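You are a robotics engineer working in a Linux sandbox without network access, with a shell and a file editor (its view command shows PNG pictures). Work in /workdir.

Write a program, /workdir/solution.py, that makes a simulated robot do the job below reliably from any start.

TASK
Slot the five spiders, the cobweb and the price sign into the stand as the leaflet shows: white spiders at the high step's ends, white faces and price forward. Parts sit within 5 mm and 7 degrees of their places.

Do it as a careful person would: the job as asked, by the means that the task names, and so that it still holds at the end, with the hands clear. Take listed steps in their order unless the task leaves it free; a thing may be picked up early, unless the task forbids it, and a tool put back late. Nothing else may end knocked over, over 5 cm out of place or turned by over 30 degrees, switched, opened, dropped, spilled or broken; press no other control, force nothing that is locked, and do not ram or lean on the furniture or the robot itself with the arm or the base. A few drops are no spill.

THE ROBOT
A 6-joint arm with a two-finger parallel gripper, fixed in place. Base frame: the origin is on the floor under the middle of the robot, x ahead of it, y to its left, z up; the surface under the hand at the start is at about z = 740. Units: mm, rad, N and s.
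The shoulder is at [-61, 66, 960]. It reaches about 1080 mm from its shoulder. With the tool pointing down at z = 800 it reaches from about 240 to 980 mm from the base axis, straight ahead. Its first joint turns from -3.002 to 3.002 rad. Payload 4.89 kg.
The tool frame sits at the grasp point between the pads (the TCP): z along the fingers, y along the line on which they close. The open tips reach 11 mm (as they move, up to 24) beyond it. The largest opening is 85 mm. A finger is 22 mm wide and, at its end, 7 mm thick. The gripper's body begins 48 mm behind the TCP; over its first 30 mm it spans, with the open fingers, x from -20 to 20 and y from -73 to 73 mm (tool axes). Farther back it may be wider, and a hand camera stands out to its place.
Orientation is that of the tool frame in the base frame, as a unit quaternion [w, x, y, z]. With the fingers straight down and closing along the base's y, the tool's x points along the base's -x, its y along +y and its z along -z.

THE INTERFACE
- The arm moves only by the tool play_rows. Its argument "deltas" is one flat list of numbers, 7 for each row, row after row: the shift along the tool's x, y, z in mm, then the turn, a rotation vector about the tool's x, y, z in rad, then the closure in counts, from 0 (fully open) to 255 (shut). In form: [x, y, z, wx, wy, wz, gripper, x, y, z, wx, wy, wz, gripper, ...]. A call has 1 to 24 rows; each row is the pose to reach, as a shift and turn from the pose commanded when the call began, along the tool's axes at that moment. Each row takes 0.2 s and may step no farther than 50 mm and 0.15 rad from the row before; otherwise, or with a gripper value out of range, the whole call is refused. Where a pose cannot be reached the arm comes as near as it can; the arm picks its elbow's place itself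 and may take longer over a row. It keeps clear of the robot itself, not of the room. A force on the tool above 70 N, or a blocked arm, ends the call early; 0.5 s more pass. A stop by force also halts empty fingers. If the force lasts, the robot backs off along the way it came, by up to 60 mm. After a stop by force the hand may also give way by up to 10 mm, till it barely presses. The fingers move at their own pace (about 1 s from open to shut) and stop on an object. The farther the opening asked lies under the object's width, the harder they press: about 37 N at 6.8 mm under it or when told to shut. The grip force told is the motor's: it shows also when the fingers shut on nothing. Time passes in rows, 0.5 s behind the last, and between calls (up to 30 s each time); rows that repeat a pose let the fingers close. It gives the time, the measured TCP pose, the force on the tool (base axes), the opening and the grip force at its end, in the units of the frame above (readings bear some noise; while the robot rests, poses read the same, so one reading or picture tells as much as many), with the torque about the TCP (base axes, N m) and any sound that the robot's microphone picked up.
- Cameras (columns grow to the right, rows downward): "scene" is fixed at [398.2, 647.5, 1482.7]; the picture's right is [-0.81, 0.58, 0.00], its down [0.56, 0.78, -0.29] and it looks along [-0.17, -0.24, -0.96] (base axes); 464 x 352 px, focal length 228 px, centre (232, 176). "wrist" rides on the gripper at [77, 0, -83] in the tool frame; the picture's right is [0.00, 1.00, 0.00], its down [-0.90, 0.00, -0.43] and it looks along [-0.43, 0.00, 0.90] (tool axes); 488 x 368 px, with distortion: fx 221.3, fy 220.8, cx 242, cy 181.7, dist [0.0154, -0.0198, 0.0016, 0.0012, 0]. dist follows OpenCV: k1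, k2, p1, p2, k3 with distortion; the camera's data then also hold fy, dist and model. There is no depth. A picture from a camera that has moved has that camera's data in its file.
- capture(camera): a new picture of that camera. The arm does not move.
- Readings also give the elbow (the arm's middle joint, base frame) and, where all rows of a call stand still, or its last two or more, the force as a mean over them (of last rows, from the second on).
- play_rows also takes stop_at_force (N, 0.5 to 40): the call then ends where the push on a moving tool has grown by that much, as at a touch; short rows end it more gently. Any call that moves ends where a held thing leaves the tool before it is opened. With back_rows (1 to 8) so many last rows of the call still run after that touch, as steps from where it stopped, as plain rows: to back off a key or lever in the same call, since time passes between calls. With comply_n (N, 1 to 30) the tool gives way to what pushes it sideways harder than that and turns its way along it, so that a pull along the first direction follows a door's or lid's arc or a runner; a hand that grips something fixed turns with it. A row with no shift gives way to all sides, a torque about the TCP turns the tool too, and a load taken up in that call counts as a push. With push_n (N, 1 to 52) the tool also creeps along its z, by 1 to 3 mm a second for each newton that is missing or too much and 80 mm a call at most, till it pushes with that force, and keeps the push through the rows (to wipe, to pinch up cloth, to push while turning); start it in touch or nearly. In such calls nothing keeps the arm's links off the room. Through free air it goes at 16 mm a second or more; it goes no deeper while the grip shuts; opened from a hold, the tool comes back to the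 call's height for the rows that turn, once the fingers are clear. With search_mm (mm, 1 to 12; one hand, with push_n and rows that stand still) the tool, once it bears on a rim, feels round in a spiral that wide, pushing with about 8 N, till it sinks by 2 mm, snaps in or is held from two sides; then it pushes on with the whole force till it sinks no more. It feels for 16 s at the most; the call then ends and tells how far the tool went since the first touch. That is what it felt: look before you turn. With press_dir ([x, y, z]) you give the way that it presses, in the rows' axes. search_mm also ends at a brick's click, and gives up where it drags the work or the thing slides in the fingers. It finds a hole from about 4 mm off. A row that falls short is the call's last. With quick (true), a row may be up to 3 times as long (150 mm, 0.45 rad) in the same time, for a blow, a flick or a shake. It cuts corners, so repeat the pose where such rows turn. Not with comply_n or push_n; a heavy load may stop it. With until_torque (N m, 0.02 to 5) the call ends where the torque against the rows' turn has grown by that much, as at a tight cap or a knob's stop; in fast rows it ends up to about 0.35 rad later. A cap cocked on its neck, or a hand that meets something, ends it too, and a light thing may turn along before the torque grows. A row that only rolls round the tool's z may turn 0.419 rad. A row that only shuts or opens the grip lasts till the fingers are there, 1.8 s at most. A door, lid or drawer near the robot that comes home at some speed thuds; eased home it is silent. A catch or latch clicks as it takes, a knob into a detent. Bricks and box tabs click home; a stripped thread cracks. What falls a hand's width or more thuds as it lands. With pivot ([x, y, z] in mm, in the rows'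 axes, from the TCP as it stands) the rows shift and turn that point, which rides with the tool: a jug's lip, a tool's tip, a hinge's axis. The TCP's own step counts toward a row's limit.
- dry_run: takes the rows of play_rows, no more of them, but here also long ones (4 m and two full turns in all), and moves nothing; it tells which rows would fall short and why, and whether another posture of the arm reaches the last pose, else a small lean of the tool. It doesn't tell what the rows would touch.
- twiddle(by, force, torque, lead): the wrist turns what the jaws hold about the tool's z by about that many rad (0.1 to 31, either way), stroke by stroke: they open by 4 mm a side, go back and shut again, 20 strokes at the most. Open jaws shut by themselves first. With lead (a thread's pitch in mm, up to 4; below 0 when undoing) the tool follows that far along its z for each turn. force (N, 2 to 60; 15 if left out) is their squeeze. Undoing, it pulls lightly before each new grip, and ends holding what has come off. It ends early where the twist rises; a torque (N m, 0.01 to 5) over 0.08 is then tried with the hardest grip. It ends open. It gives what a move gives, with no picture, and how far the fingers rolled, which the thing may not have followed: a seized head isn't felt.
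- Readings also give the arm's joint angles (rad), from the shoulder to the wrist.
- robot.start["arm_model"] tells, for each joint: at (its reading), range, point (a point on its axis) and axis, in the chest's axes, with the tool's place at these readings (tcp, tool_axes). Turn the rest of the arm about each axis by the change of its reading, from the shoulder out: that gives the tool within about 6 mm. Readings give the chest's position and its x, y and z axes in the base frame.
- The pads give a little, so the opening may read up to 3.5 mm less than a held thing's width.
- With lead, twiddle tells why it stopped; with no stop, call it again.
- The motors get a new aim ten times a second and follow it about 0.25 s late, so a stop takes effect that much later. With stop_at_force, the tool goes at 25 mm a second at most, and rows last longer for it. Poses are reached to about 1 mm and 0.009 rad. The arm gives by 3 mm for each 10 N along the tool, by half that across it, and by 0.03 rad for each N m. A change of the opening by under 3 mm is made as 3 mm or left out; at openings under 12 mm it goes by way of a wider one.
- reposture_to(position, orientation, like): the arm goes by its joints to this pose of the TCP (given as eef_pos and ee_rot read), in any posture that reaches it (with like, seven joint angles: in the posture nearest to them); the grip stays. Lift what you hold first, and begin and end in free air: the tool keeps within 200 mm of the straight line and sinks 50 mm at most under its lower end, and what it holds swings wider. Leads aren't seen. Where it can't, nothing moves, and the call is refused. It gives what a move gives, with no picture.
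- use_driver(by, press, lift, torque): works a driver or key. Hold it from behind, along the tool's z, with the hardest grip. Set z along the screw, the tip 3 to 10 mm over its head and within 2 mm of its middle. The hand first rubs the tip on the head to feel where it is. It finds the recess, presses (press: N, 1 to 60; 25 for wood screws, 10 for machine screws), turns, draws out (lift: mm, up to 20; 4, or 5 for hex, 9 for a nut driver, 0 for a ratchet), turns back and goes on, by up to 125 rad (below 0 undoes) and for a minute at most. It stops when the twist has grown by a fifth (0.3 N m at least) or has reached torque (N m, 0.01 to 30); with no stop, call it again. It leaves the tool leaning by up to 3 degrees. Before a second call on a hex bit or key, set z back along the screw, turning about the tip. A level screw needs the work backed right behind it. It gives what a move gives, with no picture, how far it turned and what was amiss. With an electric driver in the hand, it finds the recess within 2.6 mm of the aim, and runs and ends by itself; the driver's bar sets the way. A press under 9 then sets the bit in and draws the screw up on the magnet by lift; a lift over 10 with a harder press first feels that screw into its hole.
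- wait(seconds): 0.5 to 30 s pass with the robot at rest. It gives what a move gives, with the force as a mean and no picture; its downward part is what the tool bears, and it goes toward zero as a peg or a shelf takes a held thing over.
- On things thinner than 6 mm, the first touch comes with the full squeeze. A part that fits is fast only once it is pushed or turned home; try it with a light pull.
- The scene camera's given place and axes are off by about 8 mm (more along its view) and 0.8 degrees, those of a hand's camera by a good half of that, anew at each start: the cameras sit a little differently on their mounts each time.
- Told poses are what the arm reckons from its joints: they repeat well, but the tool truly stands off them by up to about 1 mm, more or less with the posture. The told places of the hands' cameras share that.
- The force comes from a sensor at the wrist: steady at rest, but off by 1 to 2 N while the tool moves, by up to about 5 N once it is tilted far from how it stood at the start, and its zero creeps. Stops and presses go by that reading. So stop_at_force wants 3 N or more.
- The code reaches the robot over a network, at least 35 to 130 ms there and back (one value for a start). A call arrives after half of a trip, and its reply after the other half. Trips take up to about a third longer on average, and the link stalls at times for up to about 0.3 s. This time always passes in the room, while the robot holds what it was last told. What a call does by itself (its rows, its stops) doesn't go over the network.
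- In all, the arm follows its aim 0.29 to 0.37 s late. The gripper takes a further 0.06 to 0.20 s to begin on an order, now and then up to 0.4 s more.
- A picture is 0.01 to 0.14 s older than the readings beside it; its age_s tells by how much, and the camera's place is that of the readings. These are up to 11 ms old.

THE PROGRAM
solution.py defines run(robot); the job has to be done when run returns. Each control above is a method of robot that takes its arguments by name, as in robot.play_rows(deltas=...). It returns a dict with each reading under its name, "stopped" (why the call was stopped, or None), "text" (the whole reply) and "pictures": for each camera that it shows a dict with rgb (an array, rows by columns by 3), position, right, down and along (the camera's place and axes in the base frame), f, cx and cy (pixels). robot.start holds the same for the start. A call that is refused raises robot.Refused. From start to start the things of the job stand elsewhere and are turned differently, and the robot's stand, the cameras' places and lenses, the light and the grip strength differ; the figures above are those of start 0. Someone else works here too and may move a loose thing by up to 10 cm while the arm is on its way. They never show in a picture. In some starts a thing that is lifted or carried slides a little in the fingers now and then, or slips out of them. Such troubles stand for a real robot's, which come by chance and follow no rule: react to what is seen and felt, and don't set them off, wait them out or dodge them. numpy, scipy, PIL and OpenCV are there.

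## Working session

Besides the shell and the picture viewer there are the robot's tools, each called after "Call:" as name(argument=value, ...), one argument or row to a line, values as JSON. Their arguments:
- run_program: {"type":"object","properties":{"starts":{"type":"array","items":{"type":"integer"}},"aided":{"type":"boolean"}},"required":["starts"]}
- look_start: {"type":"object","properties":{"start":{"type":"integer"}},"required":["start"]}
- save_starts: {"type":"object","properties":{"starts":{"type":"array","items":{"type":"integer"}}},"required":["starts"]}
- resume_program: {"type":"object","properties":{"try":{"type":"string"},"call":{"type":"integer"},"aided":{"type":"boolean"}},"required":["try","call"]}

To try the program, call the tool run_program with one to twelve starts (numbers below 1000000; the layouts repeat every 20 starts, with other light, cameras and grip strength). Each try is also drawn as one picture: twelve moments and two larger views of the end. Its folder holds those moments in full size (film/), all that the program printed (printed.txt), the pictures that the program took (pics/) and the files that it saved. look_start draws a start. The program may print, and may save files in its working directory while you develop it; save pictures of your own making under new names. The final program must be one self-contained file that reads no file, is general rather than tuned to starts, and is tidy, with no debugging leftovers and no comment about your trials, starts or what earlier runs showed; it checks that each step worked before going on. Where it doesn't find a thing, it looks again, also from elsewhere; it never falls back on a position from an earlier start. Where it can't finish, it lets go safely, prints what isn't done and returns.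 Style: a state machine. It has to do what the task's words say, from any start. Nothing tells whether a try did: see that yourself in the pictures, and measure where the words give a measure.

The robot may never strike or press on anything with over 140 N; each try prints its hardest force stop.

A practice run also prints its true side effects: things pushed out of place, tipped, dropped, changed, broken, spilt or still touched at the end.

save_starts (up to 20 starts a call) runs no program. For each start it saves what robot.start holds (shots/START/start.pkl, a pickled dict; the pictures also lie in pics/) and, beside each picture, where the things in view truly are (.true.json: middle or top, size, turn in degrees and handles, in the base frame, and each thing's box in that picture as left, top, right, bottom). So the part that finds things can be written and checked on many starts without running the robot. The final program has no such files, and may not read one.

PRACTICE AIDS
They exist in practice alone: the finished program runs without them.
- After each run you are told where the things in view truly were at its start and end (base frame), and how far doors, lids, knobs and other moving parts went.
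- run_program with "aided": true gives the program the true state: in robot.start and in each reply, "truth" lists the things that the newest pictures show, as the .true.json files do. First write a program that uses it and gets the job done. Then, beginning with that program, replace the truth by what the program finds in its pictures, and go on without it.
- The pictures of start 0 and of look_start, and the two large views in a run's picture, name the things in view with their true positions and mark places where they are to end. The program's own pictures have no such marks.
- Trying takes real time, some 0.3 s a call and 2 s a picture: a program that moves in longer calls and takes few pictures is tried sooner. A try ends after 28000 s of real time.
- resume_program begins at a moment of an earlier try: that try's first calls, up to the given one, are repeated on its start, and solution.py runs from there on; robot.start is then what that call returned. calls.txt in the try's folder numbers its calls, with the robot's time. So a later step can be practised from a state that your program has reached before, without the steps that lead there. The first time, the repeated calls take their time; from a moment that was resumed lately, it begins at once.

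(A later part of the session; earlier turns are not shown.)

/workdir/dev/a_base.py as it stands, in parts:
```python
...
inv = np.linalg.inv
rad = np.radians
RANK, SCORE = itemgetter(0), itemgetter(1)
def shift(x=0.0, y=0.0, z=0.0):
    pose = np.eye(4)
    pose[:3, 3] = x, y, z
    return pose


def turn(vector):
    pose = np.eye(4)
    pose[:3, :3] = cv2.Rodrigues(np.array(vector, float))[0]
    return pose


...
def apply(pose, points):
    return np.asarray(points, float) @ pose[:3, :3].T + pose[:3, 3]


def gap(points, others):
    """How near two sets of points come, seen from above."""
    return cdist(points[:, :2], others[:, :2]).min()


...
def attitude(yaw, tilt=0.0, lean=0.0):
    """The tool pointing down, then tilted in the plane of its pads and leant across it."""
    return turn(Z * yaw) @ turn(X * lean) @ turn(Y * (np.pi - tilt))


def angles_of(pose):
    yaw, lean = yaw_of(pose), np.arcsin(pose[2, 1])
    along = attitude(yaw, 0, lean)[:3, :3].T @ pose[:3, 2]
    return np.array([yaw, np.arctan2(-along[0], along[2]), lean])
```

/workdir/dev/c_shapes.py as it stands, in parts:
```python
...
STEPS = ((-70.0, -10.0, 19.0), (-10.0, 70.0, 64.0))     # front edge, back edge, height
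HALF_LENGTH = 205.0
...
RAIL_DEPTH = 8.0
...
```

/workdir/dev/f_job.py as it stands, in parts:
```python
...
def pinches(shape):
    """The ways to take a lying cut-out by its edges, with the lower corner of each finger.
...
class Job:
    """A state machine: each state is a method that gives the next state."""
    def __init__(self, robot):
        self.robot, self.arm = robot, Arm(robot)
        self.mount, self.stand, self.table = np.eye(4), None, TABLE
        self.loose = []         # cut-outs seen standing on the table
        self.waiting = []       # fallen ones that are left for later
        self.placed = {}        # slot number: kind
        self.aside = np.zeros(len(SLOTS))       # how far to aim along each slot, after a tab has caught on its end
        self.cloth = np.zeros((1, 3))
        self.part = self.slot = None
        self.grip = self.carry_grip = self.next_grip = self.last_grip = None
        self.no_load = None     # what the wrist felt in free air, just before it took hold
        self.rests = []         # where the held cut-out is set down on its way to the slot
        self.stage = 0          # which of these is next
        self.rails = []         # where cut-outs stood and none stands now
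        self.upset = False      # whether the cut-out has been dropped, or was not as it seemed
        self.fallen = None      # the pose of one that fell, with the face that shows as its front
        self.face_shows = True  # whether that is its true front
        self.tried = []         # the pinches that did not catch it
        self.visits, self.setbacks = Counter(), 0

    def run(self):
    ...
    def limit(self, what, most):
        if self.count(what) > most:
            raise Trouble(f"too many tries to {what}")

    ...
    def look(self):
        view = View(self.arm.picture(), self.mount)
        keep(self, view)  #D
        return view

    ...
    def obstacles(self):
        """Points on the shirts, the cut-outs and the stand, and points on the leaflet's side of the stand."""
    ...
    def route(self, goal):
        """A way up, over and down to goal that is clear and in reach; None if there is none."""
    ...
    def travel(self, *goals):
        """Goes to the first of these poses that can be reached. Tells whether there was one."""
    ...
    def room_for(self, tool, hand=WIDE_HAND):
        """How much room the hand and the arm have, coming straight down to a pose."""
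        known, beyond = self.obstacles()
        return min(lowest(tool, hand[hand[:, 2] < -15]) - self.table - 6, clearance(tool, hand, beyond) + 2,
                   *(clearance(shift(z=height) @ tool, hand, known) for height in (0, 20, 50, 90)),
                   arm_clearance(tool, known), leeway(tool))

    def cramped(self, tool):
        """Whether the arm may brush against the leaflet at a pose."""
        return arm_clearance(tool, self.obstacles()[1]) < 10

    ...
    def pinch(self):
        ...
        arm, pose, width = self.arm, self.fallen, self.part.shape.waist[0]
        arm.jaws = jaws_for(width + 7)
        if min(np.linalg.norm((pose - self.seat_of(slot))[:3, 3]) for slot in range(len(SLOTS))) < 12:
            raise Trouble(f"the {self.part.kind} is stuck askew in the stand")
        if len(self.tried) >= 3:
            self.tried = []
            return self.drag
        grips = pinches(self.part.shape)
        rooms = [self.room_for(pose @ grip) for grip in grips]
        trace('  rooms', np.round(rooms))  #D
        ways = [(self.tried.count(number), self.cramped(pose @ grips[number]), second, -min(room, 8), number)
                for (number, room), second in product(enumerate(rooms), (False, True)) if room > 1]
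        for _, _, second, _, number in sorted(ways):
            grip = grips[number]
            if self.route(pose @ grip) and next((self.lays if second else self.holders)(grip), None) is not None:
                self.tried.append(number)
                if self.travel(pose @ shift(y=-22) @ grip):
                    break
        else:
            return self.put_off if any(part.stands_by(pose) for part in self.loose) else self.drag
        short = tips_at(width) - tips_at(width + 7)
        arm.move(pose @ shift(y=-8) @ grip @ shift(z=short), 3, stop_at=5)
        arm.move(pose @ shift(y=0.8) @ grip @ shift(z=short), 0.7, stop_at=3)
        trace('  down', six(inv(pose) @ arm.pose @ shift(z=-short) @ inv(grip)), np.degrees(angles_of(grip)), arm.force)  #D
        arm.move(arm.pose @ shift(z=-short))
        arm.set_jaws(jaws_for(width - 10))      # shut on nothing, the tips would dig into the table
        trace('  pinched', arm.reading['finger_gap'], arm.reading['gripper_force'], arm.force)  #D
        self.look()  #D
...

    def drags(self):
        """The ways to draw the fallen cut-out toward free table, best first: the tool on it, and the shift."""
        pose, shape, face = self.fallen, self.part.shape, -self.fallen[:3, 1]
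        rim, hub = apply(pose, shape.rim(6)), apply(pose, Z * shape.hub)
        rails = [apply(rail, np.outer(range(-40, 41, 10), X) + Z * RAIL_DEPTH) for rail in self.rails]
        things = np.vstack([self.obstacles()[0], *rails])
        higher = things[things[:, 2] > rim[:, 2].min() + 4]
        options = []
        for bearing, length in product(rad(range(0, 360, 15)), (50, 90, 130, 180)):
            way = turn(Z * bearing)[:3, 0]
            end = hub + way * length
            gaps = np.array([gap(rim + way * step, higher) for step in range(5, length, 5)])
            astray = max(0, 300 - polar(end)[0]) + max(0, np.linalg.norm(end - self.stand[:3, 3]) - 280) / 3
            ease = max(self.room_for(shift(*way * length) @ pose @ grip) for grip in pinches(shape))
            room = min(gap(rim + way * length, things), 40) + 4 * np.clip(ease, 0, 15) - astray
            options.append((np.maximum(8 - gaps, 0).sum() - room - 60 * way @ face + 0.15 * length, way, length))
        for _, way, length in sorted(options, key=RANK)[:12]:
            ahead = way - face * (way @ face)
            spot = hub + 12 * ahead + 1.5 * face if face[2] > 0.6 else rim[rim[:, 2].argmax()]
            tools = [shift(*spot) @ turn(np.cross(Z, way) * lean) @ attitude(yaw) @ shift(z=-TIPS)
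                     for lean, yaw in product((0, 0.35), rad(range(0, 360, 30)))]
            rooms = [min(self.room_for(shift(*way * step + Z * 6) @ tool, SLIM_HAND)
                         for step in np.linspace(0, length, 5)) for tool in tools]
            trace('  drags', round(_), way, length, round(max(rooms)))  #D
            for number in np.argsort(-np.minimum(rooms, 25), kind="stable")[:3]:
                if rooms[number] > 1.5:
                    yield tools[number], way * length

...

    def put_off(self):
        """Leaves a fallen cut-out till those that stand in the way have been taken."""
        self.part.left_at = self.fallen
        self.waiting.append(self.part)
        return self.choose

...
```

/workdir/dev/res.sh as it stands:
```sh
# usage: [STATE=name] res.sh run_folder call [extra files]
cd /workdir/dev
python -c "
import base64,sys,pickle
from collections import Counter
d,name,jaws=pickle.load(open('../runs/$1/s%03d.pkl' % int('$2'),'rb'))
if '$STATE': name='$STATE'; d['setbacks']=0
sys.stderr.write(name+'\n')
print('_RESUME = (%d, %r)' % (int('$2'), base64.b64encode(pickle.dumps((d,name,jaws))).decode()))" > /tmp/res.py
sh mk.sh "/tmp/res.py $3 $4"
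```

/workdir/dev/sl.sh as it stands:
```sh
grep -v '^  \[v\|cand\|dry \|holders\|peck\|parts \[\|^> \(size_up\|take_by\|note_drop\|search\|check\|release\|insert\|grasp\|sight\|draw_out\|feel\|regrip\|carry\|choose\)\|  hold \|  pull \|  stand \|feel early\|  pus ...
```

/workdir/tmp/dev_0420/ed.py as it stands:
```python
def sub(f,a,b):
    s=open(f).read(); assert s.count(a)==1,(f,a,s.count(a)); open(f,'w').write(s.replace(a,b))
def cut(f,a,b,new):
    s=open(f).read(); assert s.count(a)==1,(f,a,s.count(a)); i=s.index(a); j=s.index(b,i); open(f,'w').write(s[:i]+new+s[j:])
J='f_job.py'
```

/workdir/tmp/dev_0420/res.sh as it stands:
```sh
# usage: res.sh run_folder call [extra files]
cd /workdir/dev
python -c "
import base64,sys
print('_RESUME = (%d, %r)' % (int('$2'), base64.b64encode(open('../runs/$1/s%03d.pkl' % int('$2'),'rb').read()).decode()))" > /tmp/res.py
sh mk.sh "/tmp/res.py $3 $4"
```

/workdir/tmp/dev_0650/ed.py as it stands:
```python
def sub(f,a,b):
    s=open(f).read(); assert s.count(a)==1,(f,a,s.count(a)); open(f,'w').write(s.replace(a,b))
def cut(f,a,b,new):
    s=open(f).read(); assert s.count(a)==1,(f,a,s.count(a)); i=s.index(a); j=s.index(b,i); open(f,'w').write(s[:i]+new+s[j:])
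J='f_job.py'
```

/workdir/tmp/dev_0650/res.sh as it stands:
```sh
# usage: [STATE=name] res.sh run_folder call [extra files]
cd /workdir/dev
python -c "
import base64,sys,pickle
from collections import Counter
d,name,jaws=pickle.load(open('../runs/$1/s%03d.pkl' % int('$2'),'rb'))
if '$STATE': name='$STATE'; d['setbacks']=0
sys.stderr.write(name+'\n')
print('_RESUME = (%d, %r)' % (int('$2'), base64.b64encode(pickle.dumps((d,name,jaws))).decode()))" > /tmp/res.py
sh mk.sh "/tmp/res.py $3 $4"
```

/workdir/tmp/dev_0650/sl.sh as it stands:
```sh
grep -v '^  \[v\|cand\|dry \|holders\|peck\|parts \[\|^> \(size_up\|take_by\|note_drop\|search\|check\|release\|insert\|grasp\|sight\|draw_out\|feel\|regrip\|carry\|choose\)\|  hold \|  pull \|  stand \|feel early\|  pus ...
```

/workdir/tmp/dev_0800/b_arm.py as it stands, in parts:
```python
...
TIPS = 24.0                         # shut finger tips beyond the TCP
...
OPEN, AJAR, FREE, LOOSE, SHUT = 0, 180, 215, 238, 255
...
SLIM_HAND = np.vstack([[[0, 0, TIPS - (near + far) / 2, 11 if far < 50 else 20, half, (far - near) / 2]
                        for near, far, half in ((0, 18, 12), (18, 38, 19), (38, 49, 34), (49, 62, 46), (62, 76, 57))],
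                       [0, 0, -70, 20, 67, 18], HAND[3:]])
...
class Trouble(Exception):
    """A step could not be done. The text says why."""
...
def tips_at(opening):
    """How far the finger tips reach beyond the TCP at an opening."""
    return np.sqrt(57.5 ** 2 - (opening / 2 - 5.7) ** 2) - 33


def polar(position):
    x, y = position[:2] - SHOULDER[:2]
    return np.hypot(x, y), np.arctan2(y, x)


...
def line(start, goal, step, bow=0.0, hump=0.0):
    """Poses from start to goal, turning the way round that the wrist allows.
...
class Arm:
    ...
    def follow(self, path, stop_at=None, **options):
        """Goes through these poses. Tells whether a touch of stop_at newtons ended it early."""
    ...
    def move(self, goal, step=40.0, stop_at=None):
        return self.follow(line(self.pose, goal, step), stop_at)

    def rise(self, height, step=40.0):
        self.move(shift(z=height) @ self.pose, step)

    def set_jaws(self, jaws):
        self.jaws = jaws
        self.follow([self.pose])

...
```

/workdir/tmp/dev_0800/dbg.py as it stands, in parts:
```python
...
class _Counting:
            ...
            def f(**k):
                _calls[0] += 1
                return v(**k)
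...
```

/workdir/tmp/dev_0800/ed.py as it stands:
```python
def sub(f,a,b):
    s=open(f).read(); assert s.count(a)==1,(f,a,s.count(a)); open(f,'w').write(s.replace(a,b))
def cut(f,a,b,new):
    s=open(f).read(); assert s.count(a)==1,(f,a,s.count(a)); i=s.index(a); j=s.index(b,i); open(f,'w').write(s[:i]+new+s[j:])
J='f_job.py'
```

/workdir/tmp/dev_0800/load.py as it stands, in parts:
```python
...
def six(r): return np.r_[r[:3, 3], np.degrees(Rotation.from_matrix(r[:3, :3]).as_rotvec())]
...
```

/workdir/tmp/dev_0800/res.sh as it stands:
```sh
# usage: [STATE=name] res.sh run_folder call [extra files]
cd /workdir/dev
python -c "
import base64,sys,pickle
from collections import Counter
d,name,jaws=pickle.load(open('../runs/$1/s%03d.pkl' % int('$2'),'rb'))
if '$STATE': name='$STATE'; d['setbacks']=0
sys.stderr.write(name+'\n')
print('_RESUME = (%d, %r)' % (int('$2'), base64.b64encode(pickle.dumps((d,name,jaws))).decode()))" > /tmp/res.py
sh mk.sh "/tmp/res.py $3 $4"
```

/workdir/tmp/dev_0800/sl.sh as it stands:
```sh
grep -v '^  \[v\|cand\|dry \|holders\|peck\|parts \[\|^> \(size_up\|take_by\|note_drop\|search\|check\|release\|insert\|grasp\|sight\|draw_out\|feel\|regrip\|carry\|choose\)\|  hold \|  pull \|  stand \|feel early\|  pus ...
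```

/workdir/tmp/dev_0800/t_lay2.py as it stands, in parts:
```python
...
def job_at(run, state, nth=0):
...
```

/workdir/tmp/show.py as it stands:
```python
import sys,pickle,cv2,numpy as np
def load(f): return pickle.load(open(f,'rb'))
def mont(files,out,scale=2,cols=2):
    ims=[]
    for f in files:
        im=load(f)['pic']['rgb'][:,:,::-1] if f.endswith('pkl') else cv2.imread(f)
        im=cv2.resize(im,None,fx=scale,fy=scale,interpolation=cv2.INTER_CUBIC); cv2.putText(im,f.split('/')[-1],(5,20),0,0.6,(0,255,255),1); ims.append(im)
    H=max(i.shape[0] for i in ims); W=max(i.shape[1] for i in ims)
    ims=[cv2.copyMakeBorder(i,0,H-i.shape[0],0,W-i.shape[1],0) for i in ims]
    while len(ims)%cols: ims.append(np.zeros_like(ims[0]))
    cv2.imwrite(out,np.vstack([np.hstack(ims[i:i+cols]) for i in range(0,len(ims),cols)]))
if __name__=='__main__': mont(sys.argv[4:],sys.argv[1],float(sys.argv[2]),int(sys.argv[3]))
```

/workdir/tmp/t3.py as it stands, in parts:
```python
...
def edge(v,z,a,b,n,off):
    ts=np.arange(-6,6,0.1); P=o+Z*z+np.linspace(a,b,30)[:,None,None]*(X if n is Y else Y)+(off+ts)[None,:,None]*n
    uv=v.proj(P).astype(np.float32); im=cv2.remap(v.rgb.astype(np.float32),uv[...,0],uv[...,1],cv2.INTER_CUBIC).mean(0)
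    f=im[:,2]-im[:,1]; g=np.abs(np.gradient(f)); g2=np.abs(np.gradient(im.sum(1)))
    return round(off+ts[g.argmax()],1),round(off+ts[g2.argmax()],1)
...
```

```bash
cd /workdir; W=170 sh dev/sl.sh 064_start229 | head -70; echo ------;  W=170 sh dev/sl.sh 064_start232 | head -70
```

```text
> find_stand None t 0.0 call 0
> calibrate_camera None t 5.0 call 5
cal 5 31 0.24 [2.0434299166172116, 2.528579652152159, 5.185544216574899, 0.004635732546947118, 0.00798412287822197, 0.0059715580088379495, 291.21913237830375, 418.7574874
> survey None t 37.8 call 26
 chose cobweb [ 98.22 705.81] [ 0. 41.7 64. ] [ 0. 0. 98.] [180. -0. 0.] roll [-0.93 -2.18 -2.18]
DROP cobweb carry 129.1 moved [-6.88 0.55 59.55]
 FELL 0.34 (([-137.95, 898.29, 783.01]), ([ 81.58, 148.68])) [([-150.0, 936.0, 751.0], 18.0, 172)]
 no route []
 FELL 0.84 (([-149.37, 936.77, 751.96]), ([ 7.73, 87.97])) [([-150.0, 936.0, 751.0], 18.0, 172)]
 no route [([-158.29, 919.96, 901.15]), ([-159. , 944.03, 864.78]), ([-157.73, 901.05, 884.21]), ([-159.57, 963.24, 827.52])]
 no route [([-144.88, 945.02, 901.15]), ([-165.3 , 932.26, 864.78]), ([-128.84, 955.05, 884.21]), ([-181.59, 922.07, 827.52])]
 close 0.71 [ 0.89 1.54 -0.56 0.27 0.06 -0.15] tilt [ 7.66 87.72] middle [-150.32 937.02 750.67]
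> pinch 0 t 235.6 call 103
 rooms [ -13. -13. -57. -57. -115. -115. -189. -189. -264. -264. -335.]
> drag 0 t 235.6 call 103
 drags 7 [ 0.87 -0.5 0. ] 180 26
 on it [-2.1 -0.38 -4.55 -0.16 -0.07 -0.06] [-0.4 0.1 2.1]
 dragged [ 49.53 -28.27 5.89] [-4.8 2.4 9.2]
 dragged [100.53 -58.27 3.09] [-3.5 2.1 6.6]
 dragged [152.83 -88.47 2.99] [-4.1 1.3 7.9]
 FELL 0.73 (([-109.94, 902.05, 749.36]), ([ 7.68, 84.71])) [([-111.0, 900.0, 750.0], 26.0, 172)]
 close 0.74 [ 0.38 -1.55 0.36 -0.41 0.2 0.64] tilt [ 7.89 85.14] middle [-110.5 901.48 750.28]
> pinch 0 t 350.6 call 139
 rooms [ 23. 23. -19. -19. -77. -77. -149. -149. -223. -223. -292.]
 lays [-2, -2, -2, -2]
 down [ 0.09 -3.23 0.3 -0.03 0.33 0.11] [90. 60. 0.] [-0.2 -0.2 2.6]
 pinched 30.3 0.1 [-0.3 -0.5 4.1]
 FELL 0.77 (([-110.3 , 901.28, 750.81]), ([ 7.64, 84.96])) [([-111.0, 900.0, 750.0], 26.0, 172)]
 close 0.76 [ 0.14 0.42 -0.18 -0.14 0.12 0.41] tilt [ 7.87 85.11] middle [-110.58 901.28 750.14]
> pinch 0 t 460.5 call 183
 rooms [ 23. 23. -19. -19. -77. -77. -149. -149. -222. -222. -292.]
 lays [-13, -13, -2, -2]
 down [ 0.57 -3.67 0.02 0.18 0.31 0.04] [-90. -60. 0.] [0.3 0.1 2.7]
 pinched 30.3 0.1 [ 0.1 -0.1 3. ]
 FELL 0.75 (([-110.6 , 901.03, 750.9 ]), ([ 7.81, 84.93])) [([-111.0, 900.0, 750.0], 26.0, 172)]
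 close 0.74 [ 0.26 0.24 -0.5 -0.13 0.03 0.25] tilt [ 7.92 85.06] middle [-111.02 901.33 750.41]
> pinch 0 t 554.2 call 224
 rooms [ 23. 23. -19. -19. -77. -77. -150. -150. -223. -223. -292.]
 lays [-2, -2, -2, -2]
 down [-0.26 -3.3 -0. -0.11 0.06 0.25] [90. 60. 0.] [ 0.6 -0.5 2.6]
 pinched 30.9 1.1 [ 1.1 -0.5 5.1]
 FELL 0.79 (([-110.53, 901.35, 748.17]), ([ 9.61, 83.15])) [([-111.0, 900.0, 750.0], 26.0, 172)]
 close 0.75 [ 0.02 -4.88 0.18 -1.88 -0.03 -0.54] tilt [ 7.94 85.01] middle [-110.81 901.35 750.33]
> pinch 0 t 659.2 call 268
> drag 0 t 659.2 call 268
 drags 1 [ 0.5 -0.87 0. ] 90 37
 on it [-0.49 0.09 -1.28 -0.34 -0.11 0.46] [0.3 0.1 1.4]
 dragged [ 14.89 -25.71 1.08] [-0.7 0.8 1.8]
 dragged [ 29.79 -52.31 -2.92] [ 0. -0.3 1.1]
 dragged [ 45.09 -78.01 -14.02] [-0.3 0.8 1.8]
 FELL 0.8 (([-113.41, 892.8 , 749.73]), ([ 8.43, 84.73])) [([-114.0, 891.0, 750.0], 32.0, 172)]
 close 0.76 [ 0.87 -2.2 0.3 -0.81 -0.03 -0.31] tilt [ 7.69 85.53] middle [-114.11 892.14 750.68]
> pinch 0 t 754.6 call 304
 rooms [ 24. 24. -6. -6. -62. -62. -133. -133. -205. -205. -274.]
 lays [-2, -2, -2, -2]
 down [-0.7 0.19 -0.37 0.22 0.01 0.01] [90. 60. 0.] [0. 0.2 3.9]
 pinched 36.0 18.8 [-0.2 -0.2 4.2]
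> lay_down 0 t 789.5 call 321
 lays [-2, -2, -2, -2]
 propped [-0.11 -0.14 -0.12 -0.04 0.27 -0.12] [0.2 0.1 0.5] T [ 0.9 9.1 -0.3] yaw 179.4 tilt 151 h 85.0
 FELL 0.87 (([304.42, 524.62, 783.18]), ([31.65, 58.36])) [([303.0, 524.0, 784.0], -6.0, 148)]
 close 0.87 [ 0.8 0.23 0.06 0.23 -0.12 -0.55] tilt [31.87 58.13] middle [303.8 524.69 783.29]
 by faces 19 [180. -0. 0.]
 seated 0 0.7 [ 0.1 0.01 0.62 0.07 -0.1 -0. ] True T [-1.7 0.7 -0.7] yaw -179.6 tilt 90 h 165.0
 chose brown spider [490.21 162.99] [-95. 1.7 64. ] [-35. 0. 30.] [180. -60. 0.] roll [-2.26 -2.23 -1.8 ]
> return_to_rest 1 t 1021.6 call 432
 seated 1 0.51 [ 0.56 0.02 3.04 -0.51 -3.75 0.01] True T [-9.3 2. 3.8] yaw 0.4 tilt 87 h 130.0
 seated 1 0.56 [-13.68 0.2 7.19 -2.91 10.96 0.64] True T [-9.3 2. 3.8] yaw 0.4 tilt 87 h 130.0
 seated 1 0.91 [ 5.37 0.01 7.46 -2.66 -16.3 -0.34] True T [-9.3 2. 3.8] yaw 0.4 tilt 87 h 130.0
 seated 1 0.53 [ 1.01 0.01 2.67 1.55 -3.47 0.01] True T [-9.3 2. 3.8] yaw 0.4 tilt 87 h 130.0
------
> find_stand None t 0.0 call 0
> calibrate_camera None t 4.8 call 5
cal 5 29 0.11 [4.29412167777175, -0.13692676311872748, 1.753313523309331, -0.0041085876707433995, -0.004443915890176581, -0.00026294087061214767, 387.26244168808836, 425.
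> survey None t 37.4 call 26
 chose cobweb [250.47 711.67] [ 0. 41.7 64. ] [ 0. 0. 98.] [180. -0. 0.] roll [-1.03 0.43 0.43]
 seated 0 0.75 [ 0.46 0.01 -0.1 0.23 -0.08 -0. ] True T [ 0.8 0.1 -0.4] yaw 0.0 tilt 90 h 165.0
 chose brown spider [553.11 149.28] [95. 1.7 64. ] [35. 0. 30.] [ -0. -60. 0.] roll [ 1.32 -2.64 -2.58]
 seated 1 0.93 [-0.78 0. 0.5 -0.28 0.38 0. ] True T [0.1 0.2 0.1] yaw -0.0 tilt 90 h 99.0
 chose white spider [610.12 165.93] [-137.6 1.7 64. ] [ 0. 0. 24.] [180. -0. 0.] roll [-1.79 0.39 0.39]
DROP white spider carry 287.6 moved [-30.85 96.09 149.1 ]
 FELL 0.97 (([519.24, 278.51, 747.32]), ([ 6.9 , 93.83])) [([519.0, 279.0, 749.0], -107.0, 173)]
 close 0.98 [-0.01 -0.42 0.01 0.23 -0.02 0.1 ] tilt [ 6.86 93.6 ] middle [519.2 278.55 747.94]
> pinch 2 t 344.6 call 181
 rooms [-26. -36. -19. -28. -11. -11. 0. 23. 0.]
 lays [-23, -23, -23, -23]
 down [-0.57 -0.26 -0.12 -0.34 0.09 0.23] [ -90. -120. 0.] [ 0.1 -0.4 3. ]
 pinched 67.3 24.3 [ 0.8 -0.4 4.1]
> lay_down 2 t 383.8 call 208
 lays [-23, -23, -23, -23]
DROP white spider lay_down 407.0 moved [-291.36 432.04 113.71]
 FELL 0.98 (([350.56, 594.36, 740.24]), ([ 0.25, 90.01])) [([350.0, 594.0, 741.0], 113.0, 180)]
 close 0.99 [ 0.07 -0.09 -0.02 0.11 0.03 0.21] tilt [ 0.11 89.9 ] middle [350.58 594.26 740.42]
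> pinch 2 t 467.9 call 252
 rooms [ 2. 2. 2. 2. 11. 11. -21. -21. -1.]
 down [-0.84 -0.97 0.34 -0.07 0.21 -0.09] [90. 60. 0.] [ 0.7 -0.7 1.3]
 pinched 66.9 22.8 [ 0.5 -1. 2.1]
> stand_up 2 t 494.1 call 266
DROP white spider stand_up 498.4 moved [-305.05 408. 54.84]
 FELL 0.98 (([347.9 , 594.18, 739.9 ]), ([ 0.26, 89.79])) [([347.0, 594.0, 741.0], 113.0, 180)]
 close 0.99 [-0.13 -0.74 -0.08 -0.07 0.04 0.14] tilt [ 0.14 89.86] middle [347.78 594.24 740.59]
> pinch 2 t 552.6 call 296
 rooms [ 2. 2. 2. 2. 13. 12. -20. -20. -1.]
 down [ 0.73 -0.68 0.13 0.26 -0.29 0.06] [90. 60. 0.] [ 0.6 -0.5 0.9]
 pinched 66.9 23.3 [ 0.3 -0.9 0.1]
> stand_up 2 t 578.0 call 310
 in hand True 0.83 [-0.11 0. -0.3 -0. -0.32 -0. ] T [ 0.8 -1. -0.3] yaw -179.7 tilt 90 h 99.0 66.9
 stood [-0.2 1.89 -9.94 2.25 -0.04 0.07] [ 2.1 -2.9 -1.4]
 by faces 42 [180. -0. 0.]
DROP white spider carry 647.5 moved [-358.46 227.66 133.9 ]
 FELL 0.93 (([267.17, 310.22, 776.24]), ([ 47.07, 137.07])) [([267.0, 310.0, 777.0], 8.0, 133)]
 close 0.96 [ 0.34 -0.07 -0.12 -0.25 -0.05 0.05] tilt [ 47.32 137.32] middle [266.86 310.37 776.24]
> pinch 2 t 705.8 call 375
 rooms [ -24. -68. 6. -105. 0. -44. 28. 28. 23.]
 down [-0.07 -0.73 -0.27 0.06 0.01 0.16] [90. 53. 0.] [0.2 1.7 4.8]
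 pinched 66.9 23.9 [0.3 2.4 4.5]
> stand_up 2 t 737.7 call 393
DROP white spider stand_up 745.1 moved [-352.91 208.94 266.39]
 FELL 0.34 (([398.65, 401.42, 815.76]), ([ 55.83, 136.32])) [([504.0, -237.0, 1.0], -151.0, 180)]
 FELL 0.33 (([408.28, 402.43, 831.34]), ([ 63.46, 147.96])) [([504.0, -237.0, 1.0], -151.0, 180)]
 FELL 0.33 (([127.22, 89.96, 783.8 ]), ([ 21.47, 108.73])) [([504.0, -237.0, 1.0], -151.0, 180)]
 FELL 0.32 (([118.89, 596.97, 746.17]), ([40.3 , 80.56])) [([504.0, -237.0, 1.0], -151.0, 180)]
 FELL 0.37 (([515.12, 132.45, 747.19]), ([ 51.87, 127.71])) [([504.0, -237.0, 1.0], -151.0, 180)]
 FELL 0.31 (([211.13, 616.52, 751.49]), ([16.79, 92.84])) [([504.0, -237.0, 1.0], -151.0, 180)]
TROUBLE search the dropped white spider was not found
> back_off 2 t 1057.6 call 532
> survey 2 t 1089.4 call 534
 FELL 0.34 (([375.41, 388.73, 829.18]), ([18.29, 90.44])) [([504.0, -237.0, 1.0], -151.0, 180)]
 FELL 0.33 (([379.18, 347.36, 784.8 ]), ([41.85, 59.43])) [([504.0, -237.0, 1.0], -151.0, 180)]
 FELL 0.32 (([289.93, 253.78, 787.94]), ([ 48.73, 106.39])) [([504.0, -237.0, 1.0], -151.0, 180)]
 FELL 0.32 (([118.34, 597.45, 743.03]), ([37.99, 86.29])) [([504.0, -237.0, 1.0], -151.0, 180)]
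 FELL 0.37 (([515.31, 131.49, 746.74]), ([ 51.65, 127.08])) [([504.0, -237.0, 1.0], -151.0, 180)]
 FELL 0.31 (([200.29, 616.17, 741.81]), ([21.51, 95.28])) [([504.0, -237.0, 1.0], -151.0, 180)]
TROUBLE search the dropped white spider was not found
> give_up 2 t 1500.9 call 729
```

```bash
cd /workdir/runs; sed -n '/pinch 0 t 871.0/,/pinch 0 t 960.3/p' 064_start231/log.txt | grep -E "^>|\[v" | tr '\n' ' '; echo; sed -n '/DROP cobweb/,/pinch 0 t 460.5/p' 064_start229/log.txt | grep -E "^>|\[v" | tr '\n' ' '; echo;  W=170 sh ../dev/sl.sh 064_start231 | sed -n '90,170p' | grep -E "drag|on it|down|TROUBLE"
```

```text
> pinch 0 t 871.0 call 401   [v066] > search 0 t 896.3 call 418   [v067]   [v068]   [v069] > size_up 0 t 918.3 call 431   [v070]   [v071]   [v072] > take_by_faces 0 t 960.3 call 444 > pinch 0 t 960.3 call 444 
> note_drop 0 t 129.1 call 67   [v013] > search 0 t 136.0 call 71   [v014]   [v015]   [v016]   [v017]   [v018]   [v019] > size_up 0 t 209.9 call 98   [v020] > take_by_faces 0 t 235.6 call 103 > pinch 0 t 235.6 call 103 > drag 0 t 235.6 call 103 > search 0 t 275.9 call 113   [v021]   [v022]   [v023] > size_up 0 t 300.0 call 126   [v024]   [v025]   [v026] > take_by_faces 0 t 350.6 call 139 > pinch 0 t 350.6 call 139   [v027] > search 0 t 386.1 call 156   [v028]   [v029]   [v030] > size_up 0 t 414.2 call 170   [v031]   [v032]   [v033] > take_by_faces 0 t 460.5 call 183 > pinch 0 t 460.5 call 183 
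 down [ 0.9 -27.35 0.86 -0.15 -0.29 -0.36] [-90. -60. 0.] [-1.6 -3.5 -1.3]
 down [ -0.46 -27.36 0.38 -0.18 -0.08 0.13] [-90. -60. 0.] [-1.7 -2. -0.9]
TROUBLE search too many tries to find what was dropped
 down [ 0.89 -27.28 1. 0.13 -0.11 -0.3 ] [-90. -60. 0.] [-1.3 -2.3 -0.8]
> drag 0 t 1620.2 call 746
 drags -20 [-0.71 -0.71 0. ] 130 42
 on it [-0.3 0.13 -1.48 0. -0.34 0. ] [ 0.1 -0.4 2.1]
 dragged [-30.1 -30.47 -6.12] [-0.7 0.2 1.5]
 dragged [-59.9 -61.27 -13.02] [0.7 0.8 3.7]
 dragged [-90.8 -91.77 -13.02] [1.1 1.6 4.1]
 down [ -0.09 -26.9 1.13 0.1 -0.03 -0.22] [-90. -60. 0.] [-0.8 -2.3 -0.3]
 down [ -0.05 -27.4 0.25 -0.26 -0.2 -0.14] [-90. -60. 0.] [-1.1 -2.1 -0.9]
 down [ -0.15 -26.96 0.82 0.04 -0.03 -0.12] [-90. -60. 0.] [-0.9 -2. -1.6]
> drag 0 t 1959.3 call 911
 drags -20 [-0.71 -0.71 0. ] 90 43
 on it [ 0.08 0.33 -1.6 -0.23 -0.23 0. ] [-0.6 -0.4 1.7]
 dragged [-21.88 -21.77 -3.2 ] [-0.1 -0.3 0.5]
 dragged [-42.78 -43.07 -8.6 ] [-0.4 -0.8 0.9]
 dragged [-63.48 -63.57 -12.8 ] [1.1 0.9 3.1]
 down [ 0.11 -26.45 1.02 0.08 -0.08 0.11] [-90. -60. 0.] [-1.1 -2.1 -1.1]
 down [ 0.25 -27. 0.34 -0.2 0.16 0.1 ] [-90. -60. 0.] [-1.1 -2.4 -1.3]
```

```bash
cd /workdir/runs; python ../tmp/show.py /workdir/tmp/a.png 1.5 2 064_start231/v066.pkl 064_start231/v070.pkl 064_start229/v020.pkl 064_start229/v031.pkl
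```

```text
(no output)
```

View /workdir/tmp/a.png

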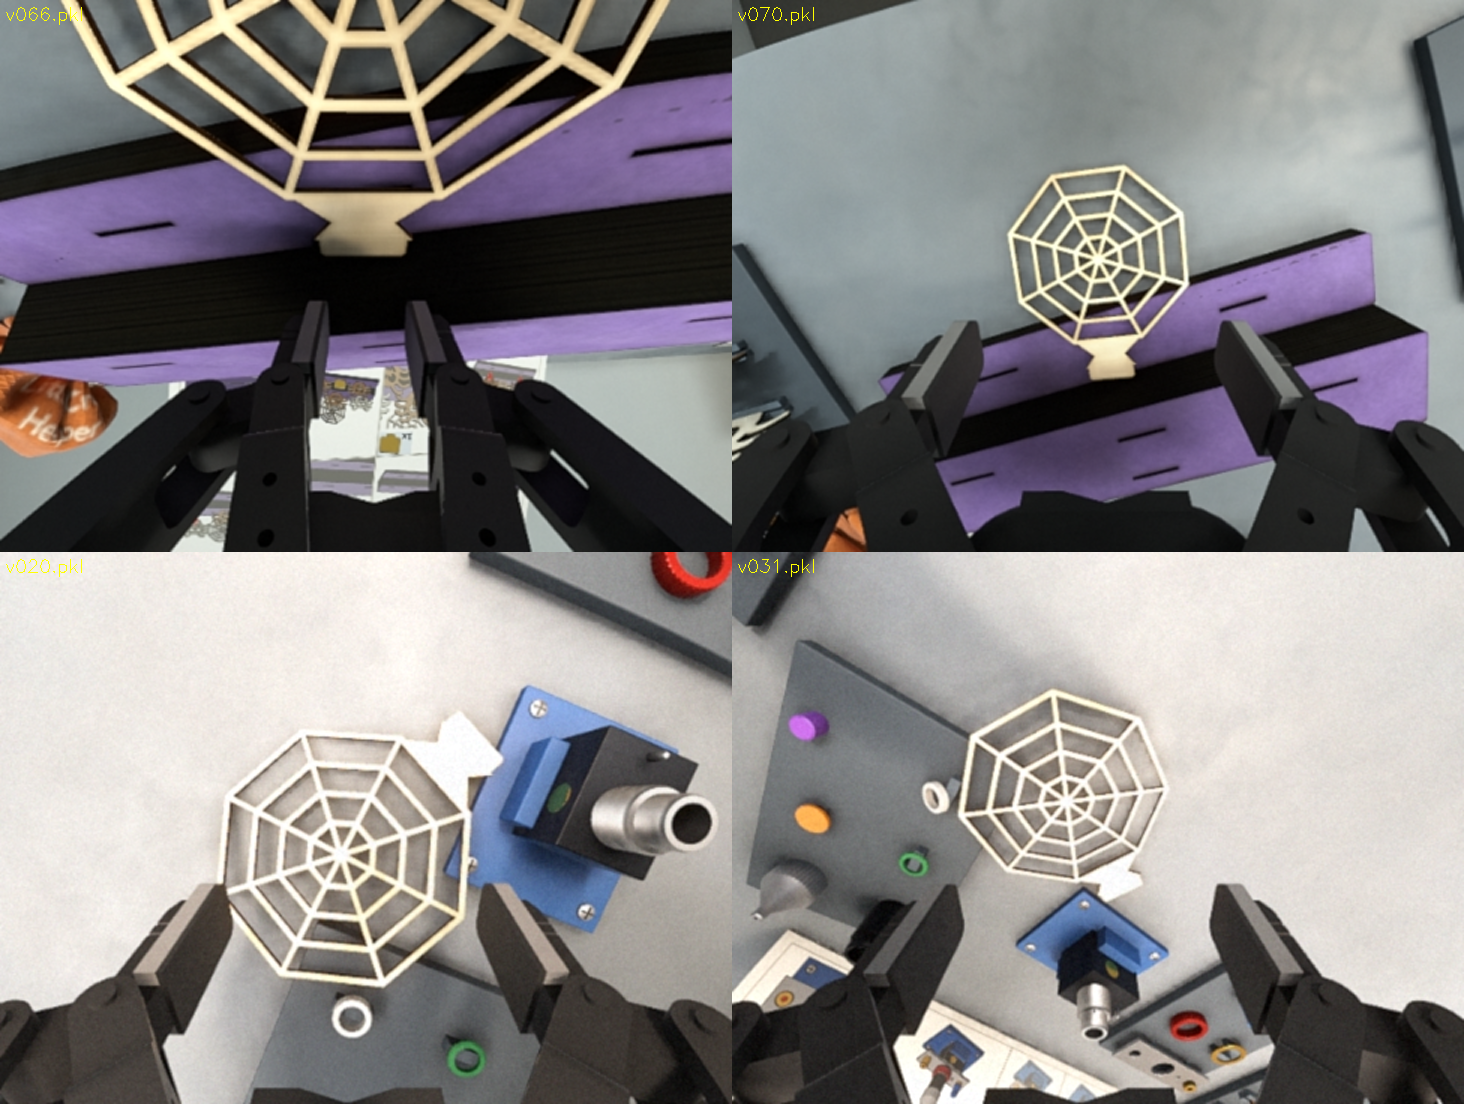

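```bash
cd /workdir/runs; cat > /tmp/dr.py <<'EOF'
import re,glob,numpy as np
num=lambda s:[float(x) for x in re.findall(r'-?\d+\.?\d*(?:e-?\d+)?',s)]
for log in sorted(glob.glob('0[4-6]*/log.txt')):
    ls=open(log).read().split('\n'); kind=None; last=None
    for i,l in enumerate(ls):
        if l.startswith('  chose') : kind=' '.join(l.split()[1:3])[:8]
        if l.startswith('  close'): last=num(l.split('middle')[1]); tilt=num(l.split('tilt')[1])[0]
        if l.startswith('> drag '):
            want=None; f=[]
            for m in ls[i+1:i+60]:
                if m.startswith('  dragged'): v=num(m); want=v[:3]; f.append(v[5])
                if m.startswith('  FELL') and want and 'array' in m:
                    now=num(m.split('array')[1])[:3]
                    print(log[:14],kind,'tilt',tilt,'z',last[2],'want',round(np.hypot(*want[:2])),'dz',want[2],'moved',round(np.hypot(now[0]-last[0],now[1]-last[1])),f); break
                if m.startswith('TROUBLE'): print(log[:14],kind,m); break
EOF
python /tmp/dr.py
```

```text
046_start1004/ None tilt 0.82 z 761.03 want 107 dz -19.17 moved 40 [-0.4, 8.6, 12.4]Traceback (most recent call last):
  File "/tmp/dr.py", line 14, in <module>
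    print(log[:14],kind,'tilt',tilt,'z',last[2],'want',round(np.hypot(*want[:2])),'dz',want[2],'moved',round(np.hypot(now[0]-last[0],now[1]-last[1])),f); break
                                        ~~~~^^^
TypeError: 'NoneType' object is not subscriptable
```

```bash
cd /workdir/runs; sed -i 's/kind=None; last=None/kind=None; last=[0,0,0]; tilt=0/' /tmp/dr.py; python /tmp/dr.py
```

```text
046_start1004/ None tilt 0.82 z 761.03 want 107 dz -19.17 moved 40 [-0.4, 8.6, 12.4]
047_start120/l None tilt 0 z 0 want 159 dz -21.48 moved 621 [2.7, 8.8, 9.4]
047_start120/l None tilt 0.57 z 762.51 want 159 dz -21.4 moved 41 [1.7, 7.8, 6.3]
047_start120/l None tilt 10.69 z 758.87 want 112 dz -17.54 moved 9 [1.8, 9.0, 6.3]
047_start120/l white sp tilt 10.68 z 759.21 want 112 dz -17.54 moved 9 [1.8, 9.0, 6.3]
047_start120/l white sp tilt 10.71 z 757.16 want 113 dz -15.58 moved 3 [1.9, 8.7, 9.3]
051_start1015/ None TROUBLE drag the hand cannot get at the fallen white spider
051_start1015/ None TROUBLE drag the hand cannot get at the fallen white spider
051_start1015/ None TROUBLE drag the hand cannot get at the fallen white spider
051_start1015/ None TROUBLE drag the hand cannot get at the fallen white spider
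052_start1015/ None tilt 0 z 0 want 50 dz 1.71 moved 813 [2.7, 3.0, 3.3]
052_start1015/ None tilt 0.24 z 740.29 want 50 dz 0.97 moved 27 [4.8, 4.2, 3.9]
054_start205/l price si tilt 91.39 z 759.57 want 89 dz -49.3 moved 7 [0.0, 0.5, 3.1]
054_start206/l price si tilt 1.28 z 760.53 want 118 dz -18.97 moved 35 [0.5, 9.1, 8.9]
057_start217/l brown sp tilt 13.56 z 750.09 want 90 dz -9.51 moved 1 [1.5, 5.0, 3.4]
063_start1065/ price si tilt 5.6 z 761.55 want 89 dz -24.48 moved 19 [2.2, -0.3, 6.1]
063_start1065/ price si tilt 9.49 z 757.74 want 89 dz -19.48 moved 26 [2.4, -0.6, 3.5]
064_start229/l cobweb [ tilt 7.66 z 750.67 want 177 dz 2.99 moved 53 [9.2, 6.6, 7.9]
064_start229/l cobweb [ tilt 7.94 z 750.33 want 90 dz -14.02 moved 9 [1.8, 1.1, 1.8]
064_start231/l cobweb [ tilt 9.66 z 755.85 want 130 dz -13.24 moved 1 [1.4, 5.2, 3.5]
064_start231/l cobweb [ tilt 9.55 z 755.68 want 129 dz -13.02 moved 1 [1.5, 3.7, 4.1]
064_start231/l cobweb [ tilt 9.49 z 755.53 want 90 dz -12.8 moved 1 [0.5, 0.9, 3.1]
064_start231/l cobweb [ tilt 9.41 z 755.5 want 90 dz -13.01 moved 1 [0.4, 0.8, 3.2]
```

```bash
cd /workdir/dev; cp -r /workdir/dev /workdir/tmp/dev_1040; cat > /tmp/e1.py <<'EOF'
from ed import *
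cut(J,'    def drags(self):','    def put_off(self):','''    def pushes(self):
        """The ways to push the fallen cut-out toward free table, best first: the tool behind it, and the shift."""
        pose, shape, face = self.fallen, self.part.shape, -self.fallen[:3, 1]
        rim, hub = apply(pose, shape.rim(4)), apply(pose, Z * shape.hub)
        rails = [apply(rail, np.outer(range(-40, 41, 10), X) + Z * RAIL_DEPTH) for rail in self.rails]
        things = np.vstack([self.obstacles()[0], *rails])
        higher = things[things[:, 2] > rim[:, 2].min() + 4]
        options = []
        for bearing, length in product(rad(range(0, 360, 15)), (40, 80, 130)):
            way = turn(Z * bearing)[:3, 0]
            end = hub + way * length
            gaps = np.array([gap(rim + way * step, higher) for step in range(5, length, 5)])
            astray = max(0, 300 - polar(end)[0]) + max(0, np.linalg.norm(end - self.stand[:3, 3]) - 280) / 3
            ease = max(self.room_for(shift(*way * length) @ pose @ grip) for grip in pinches(shape))
            room = min(gap(rim + way * length, things), 40) + 4 * np.clip(ease, 0, 15) - astray
            options.append((np.maximum(8 - gaps, 0).sum() - room - 60 * way @ face + 0.15 * length, bearing, length))
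        for _, bearing, length in sorted(options, key=RANK)[:40]:
            way, across = turn(Z * bearing)[:3, :2].T
            in_line = rim[np.abs((rim - hub) @ across) < 13]
            behind = in_line[(in_line @ way).argmin()] - 15 * way - 3 * Z
            tools = [shift(*behind) @ turn(across * lean) @ attitude(bearing + yaw) @ shift(z=-TIPS)
                     for lean, yaw in product((0, 0.35), rad(range(0, 360, 45)))]
            rooms = [min(self.room_for(shift(*way * step + Z * 6) @ tool, SLIM_HAND)
                         for step in np.linspace(0, length + 8, 4)) for tool in tools]
            trace('  pushes', round(_), way, length, round(max(rooms)))  #D
            for number in np.argsort(-np.minimum(rooms, 25), kind="stable")[:3]:
                if rooms[number] > 1.5:
                    yield tools[number], way * (length + 8)

    def push(self):
        """Pushes a cut-out that the open hand cannot get at into the open, with the shut finger tips."""
        self.limit("get at the fallen cut-out", 4)
        arm = self.arm
        arm.set_jaws(SHUT)
        for tool, way in self.pushes():
            if self.route(shift(*way) @ tool) and self.travel(shift(z=25) @ tool):
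                break
        else:
            raise Trouble(f"the hand cannot get at the fallen {self.part.kind}")
        if arm.move(tool, 1.5, stop_at=3):
            trace('  on it', six(inv(tool) @ arm.pose), arm.force)  #D
            arm.rise(1)
        start = arm.pose
        self.look()  #D
        arm.move(shift(*way) @ start, 4, stop_at=4)
        trace('  dragged', (arm.pose - start)[:3, 3], arm.force)  #D
        self.look()  #D
        self.fallen = shift(*(arm.pose - start)[:3, 3]) @ self.fallen
        arm.rise(40, 8)
        return self.search

''')
sub(J,'''            self.tried = []
            return self.drag
''','''            self.tried = []
            return self.push
''')
sub(J,'for part in self.loose) else self.drag','for part in self.loose) else self.push')
sub(J,'''        rooms = [self.room_for(pose @ grip) for grip in grips]
''','''        tips = list(product((-12, 12), (-width / 2 - 11, width / 2 + 11), [tips_at(width)]))
        rooms = [0 if self.within_stand(apply(pose @ grip, tips)) else self.room_for(pose @ grip) for grip in grips]
''')
sub(J,'''    def cramped(self, tool):''','''    def within_stand(self, points):
        """Whether any of the points lies well below a step's top."""
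        return any(abs(x) < HALF_LENGTH and front < y < back and z < height - 5
                   for (x, y, z), (front, back, height) in product(apply(inv(self.stand), points), STEPS))

    def cramped(self, tool):''')
EOF
PYTHONPATH=. python /tmp/e1.py; cat > t_q.py <<'EOF'
__name__='x'
exec(open('t_lay2.py').read())
trace=lambda *a:None
for log in sorted(glob.glob('../runs/0[4-6]*/log.txt')):
    run=log.split('/')[2]; n=sum(l.startswith('> drag ') for l in open(log))
    for k in range(min(n,2)):
        j=job_at(run,'drag',k); t=time.time()
        if not hasattr(j,'cloth'): continue
        j.route=lambda p: True
        first=list(islice(j.pushes(),1))
        call=[l.split()[-1] for l in open(log) if l.startswith('> drag ')][k]
        loc=apply(inv(j.stand)@j.fallen,Z*j.part.shape.hub)
        print(run,call,j.part.kind,loc.round(),'tilt',np.degrees(np.arccos(-j.fallen[2,1])).round(),[((w@j.stand[:3,:3]).round(),np.degrees(angles_of(t)).round()) for t,w in first],round(time.time()-t,1),flush=True)
EOF
timeout 550 python t_q.py
```

```text
046_start1004 662 price sign [ -4. -39.  20.] tilt 1.0 [] 5.7
047_start120 226 white spider [-333.  -64.   23.] tilt 1.0 [(array([43., 21.,  0.]), array([60., -0.,  0.]))] 1.7
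047_start120 262 white spider [-351.  -65.   23.] tilt 1.0 [(array([43., 21.,  0.]), array([60., -0.,  0.]))] 2.0
051_start1015 475 white spider [ 66. 262.  -0.] tilt 1.0 [(array([-32., -36.,   0.]), array([-75.,  -0.,   0.]))] 1.5
051_start1015 547 white spider [ 66. 262.  -1.] tilt 1.0 [(array([-32., -36.,   0.]), array([-75.,  -0.,   0.]))] 1.5
052_start1015 475 white spider [ 66. 262.  -0.] tilt 1.0 [(array([-32., -36.,   0.]), array([-75.,  -0.,   0.]))] 1.4
052_start1015 522 white spider [ 60. 231.   0.] tilt 0.0 [(array([ 26., -40.,   0.]), array([-45.,  -0.,   0.]))] 1.5
054_start205 822 price sign [-328. -164.   23.] tilt 91.0 [(array([87., 16.,  0.]), array([-90.,  -0.,   0.]))] 1.8
054_start206 495 price sign [  3. -37.  21.] tilt 1.0 [] 6.8
057_start217 379 brown spider [257. 118.  10.] tilt 14.0 [(array([-78.,  40.,   0.]), array([150.,  -0.,   0.]))] 2.6
063_start1065 562 price sign [ 55. 190.  22.] tilt 6.0 [(array([ -4., -48.,   0.]), array([120.,  -0.,   0.]))] 2.0
063_start1065 732 price sign [ 61. 169.  18.] tilt 9.0 [(array([88., -7.,  0.]), array([30., -0.,  0.]))] 2.4
064_start229 103 cobweb [-490.  451.   11.] tilt 8.0 [(array([-44.,  19.,   0.]), array([150.,  -0.,   0.]))] 8.6
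064_start229 268 cobweb [-445.  421.   11.] tilt 8.0 [(array([126., -55.,   0.]), array([-30., -20.,  -0.]))] 2.2
064_start231 530 cobweb [  -8. -112.   13.] tilt 10.0 [(array([-28., -39.,   0.]), array([60., -0.,  0.]))] 2.1
064_start231 746 cobweb [  -8. -113.   13.] tilt 10.0 [(array([ 19., -44.,   0.]), array([-105.,  -20.,    0.]))] 2.0
```

```bash
cd /workdir/dev; cat > /tmp/e1.py <<'EOF'
from ed import *
sub(J,'''        """The ways to push the fallen cut-out toward free table, best first: the tool behind it, and the shift."""''',
'''        """The ways to push the fallen cut-out toward free table, best first.

        Each is the tool, its shift, and whether it bears on the face for want of room behind the edge.
        """''')
sub(J,'''        for _, bearing, length in sorted(options, key=RANK)[:40]:
''','''        for on_face, (_, bearing, length) in product((False, True), sorted(options, key=RANK)[:30]):
''')
sub(J,'''            behind = in_line[(in_line @ way).argmin()] - 15 * way - 3 * Z
            tools = [shift(*behind) @''','''            spot = hub + 12 * way + 1.5 * Z if on_face else in_line[(in_line @ way).argmin()] - 15 * way - 3 * Z
            tools = [shift(*spot) @''')
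sub(J,'yield tools[number], way * (length + 8)','yield tools[number], way * (length + 8), on_face')
cut(J,'        for tool, way in self.pushes():','    def put_off(self):','''        for tool, way, on_face in self.pushes():
            if self.route(shift(*way) @ tool) and self.travel(shift(z=25) @ tool):
                break
        else:
            raise Trouble(f"the hand cannot get at the fallen {self.part.kind}")
        touched, start = arm.move(shift(z=-8 * on_face) @ tool, 1.5, stop_at=3), arm.pose
        trace('  on it', on_face, touched, six(inv(tool) @ arm.pose), arm.force)  #D
        self.look()  #D
        if on_face:
            for _ in range(3 * touched):
                arm.follow(line(arm.pose, shift(*way / 3) @ arm.pose, 2.5), push_n=5)
        else:
            arm.rise(1.0 * touched)
            arm.move(shift(*way) @ arm.pose, 4, stop_at=4)
        trace('  dragged', (arm.pose - start)[:3, 3], arm.force)  #D
        self.look()  #D
        self.fallen = shift(*(arm.pose - start)[:2, 3]) @ self.fallen
        arm.rise(40, 8)
        return self.search

''')
EOF
PYTHONPATH=. python /tmp/e1.py; sed -i 's/for t,w in first\]/+(o,) for t,w,o in first]/; s/round()) +(o,)/round(),o)/' t_q.py; timeout 550 python t_q.py | grep -E "1004|206|231"; STATE=pinch sh res.sh 064_start231 401; cat > e_stop.py <<'EOF'

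_todo = Job.todo
Job.todo = lambda self: [] if self.slot in self.placed and not self.waiting else _todo(self)
EOF
STATE=pinch sh res.sh 064_start231 401 e_stop.py
```

```text
046_start1004 662 price sign [ -4. -39.  20.] tilt 1.0 [(array([  64., -122.,    0.]), array([32., 14., 14.]), True)] 9.3
052_start1015 522 white spider [ 60. 231.   0.] tilt 0.0 [(array([ 26., -40.,   0.]), array([-45.,  -0.,   0.]), False)] 1.6
054_start206 495 price sign [  3. -37.  21.] tilt 1.0 [(array([   8., -138.,    0.]), array([-45.,  -0.,  20.]), True)] 5.7
064_start231 530 cobweb [  -8. -112.   13.] tilt 10.0 [(array([-28., -39.,   0.]), array([60., -0.,  0.]), False)] 2.6
064_start231 746 cobweb [  -8. -113.   13.] tilt 10.0 [(array([ 19., -44.,   0.]), array([-105.,  -20.,    0.]), False)] 2.0pinch
pinch
```

Call:
resume_program(
  try="064_start231",
  call=401,
  aided=true,
)

```text
start 231: the program ran to its end; ended at 1224 s after 179 calls; force stops 0; side effects: none; picture: runs/065_start231/film.png
truly, at the start (base frame, mm): stepped display stand middle [561.0, 499.0, 772.0], turned -39.0 degrees; brown display spider middle [212.0, 619.0, 803.0], turned -28.0 degrees; brown display spider middle [742.0, 184.0, 803.0], turned -39.0 degrees; brown display spider middle [818.0, 278.0, 803.0], turned -39.0 degrees; white display spider middle [240.0, 672.0, 803.0], turned -28.0 degrees; white display spider middle [780.0, 231.0, 803.0], turned -39.0 degrees; cobweb cutout middle [267.0, 723.0, 836.0], turned -28.0 degrees; price sign middle [705.0, 138.0, 782.0], turned -39.0 degrees
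truly, at the end (base frame, mm): stepped display stand middle [561.0, 499.0, 772.0], turned -39.0 degrees; brown display spider middle [212.0, 620.0, 803.0], turned -28.0 degrees; brown display spider middle [742.0, 184.0, 803.0], turned -39.0 degrees; brown display spider middle [818.0, 278.0, 803.0], turned -39.0 degrees; white display spider middle [240.0, 672.0, 803.0], turned -28.0 degrees; white display spider middle [780.0, 231.0, 803.0], turned -39.0 degrees; cobweb cutout middle [594.0, 541.0, 877.0], turned -38.0 degrees; spider leaflet middle [798.0, 690.0, 873.0], turned -64.0 degrees
All seven cut-outs are in their slots.
```

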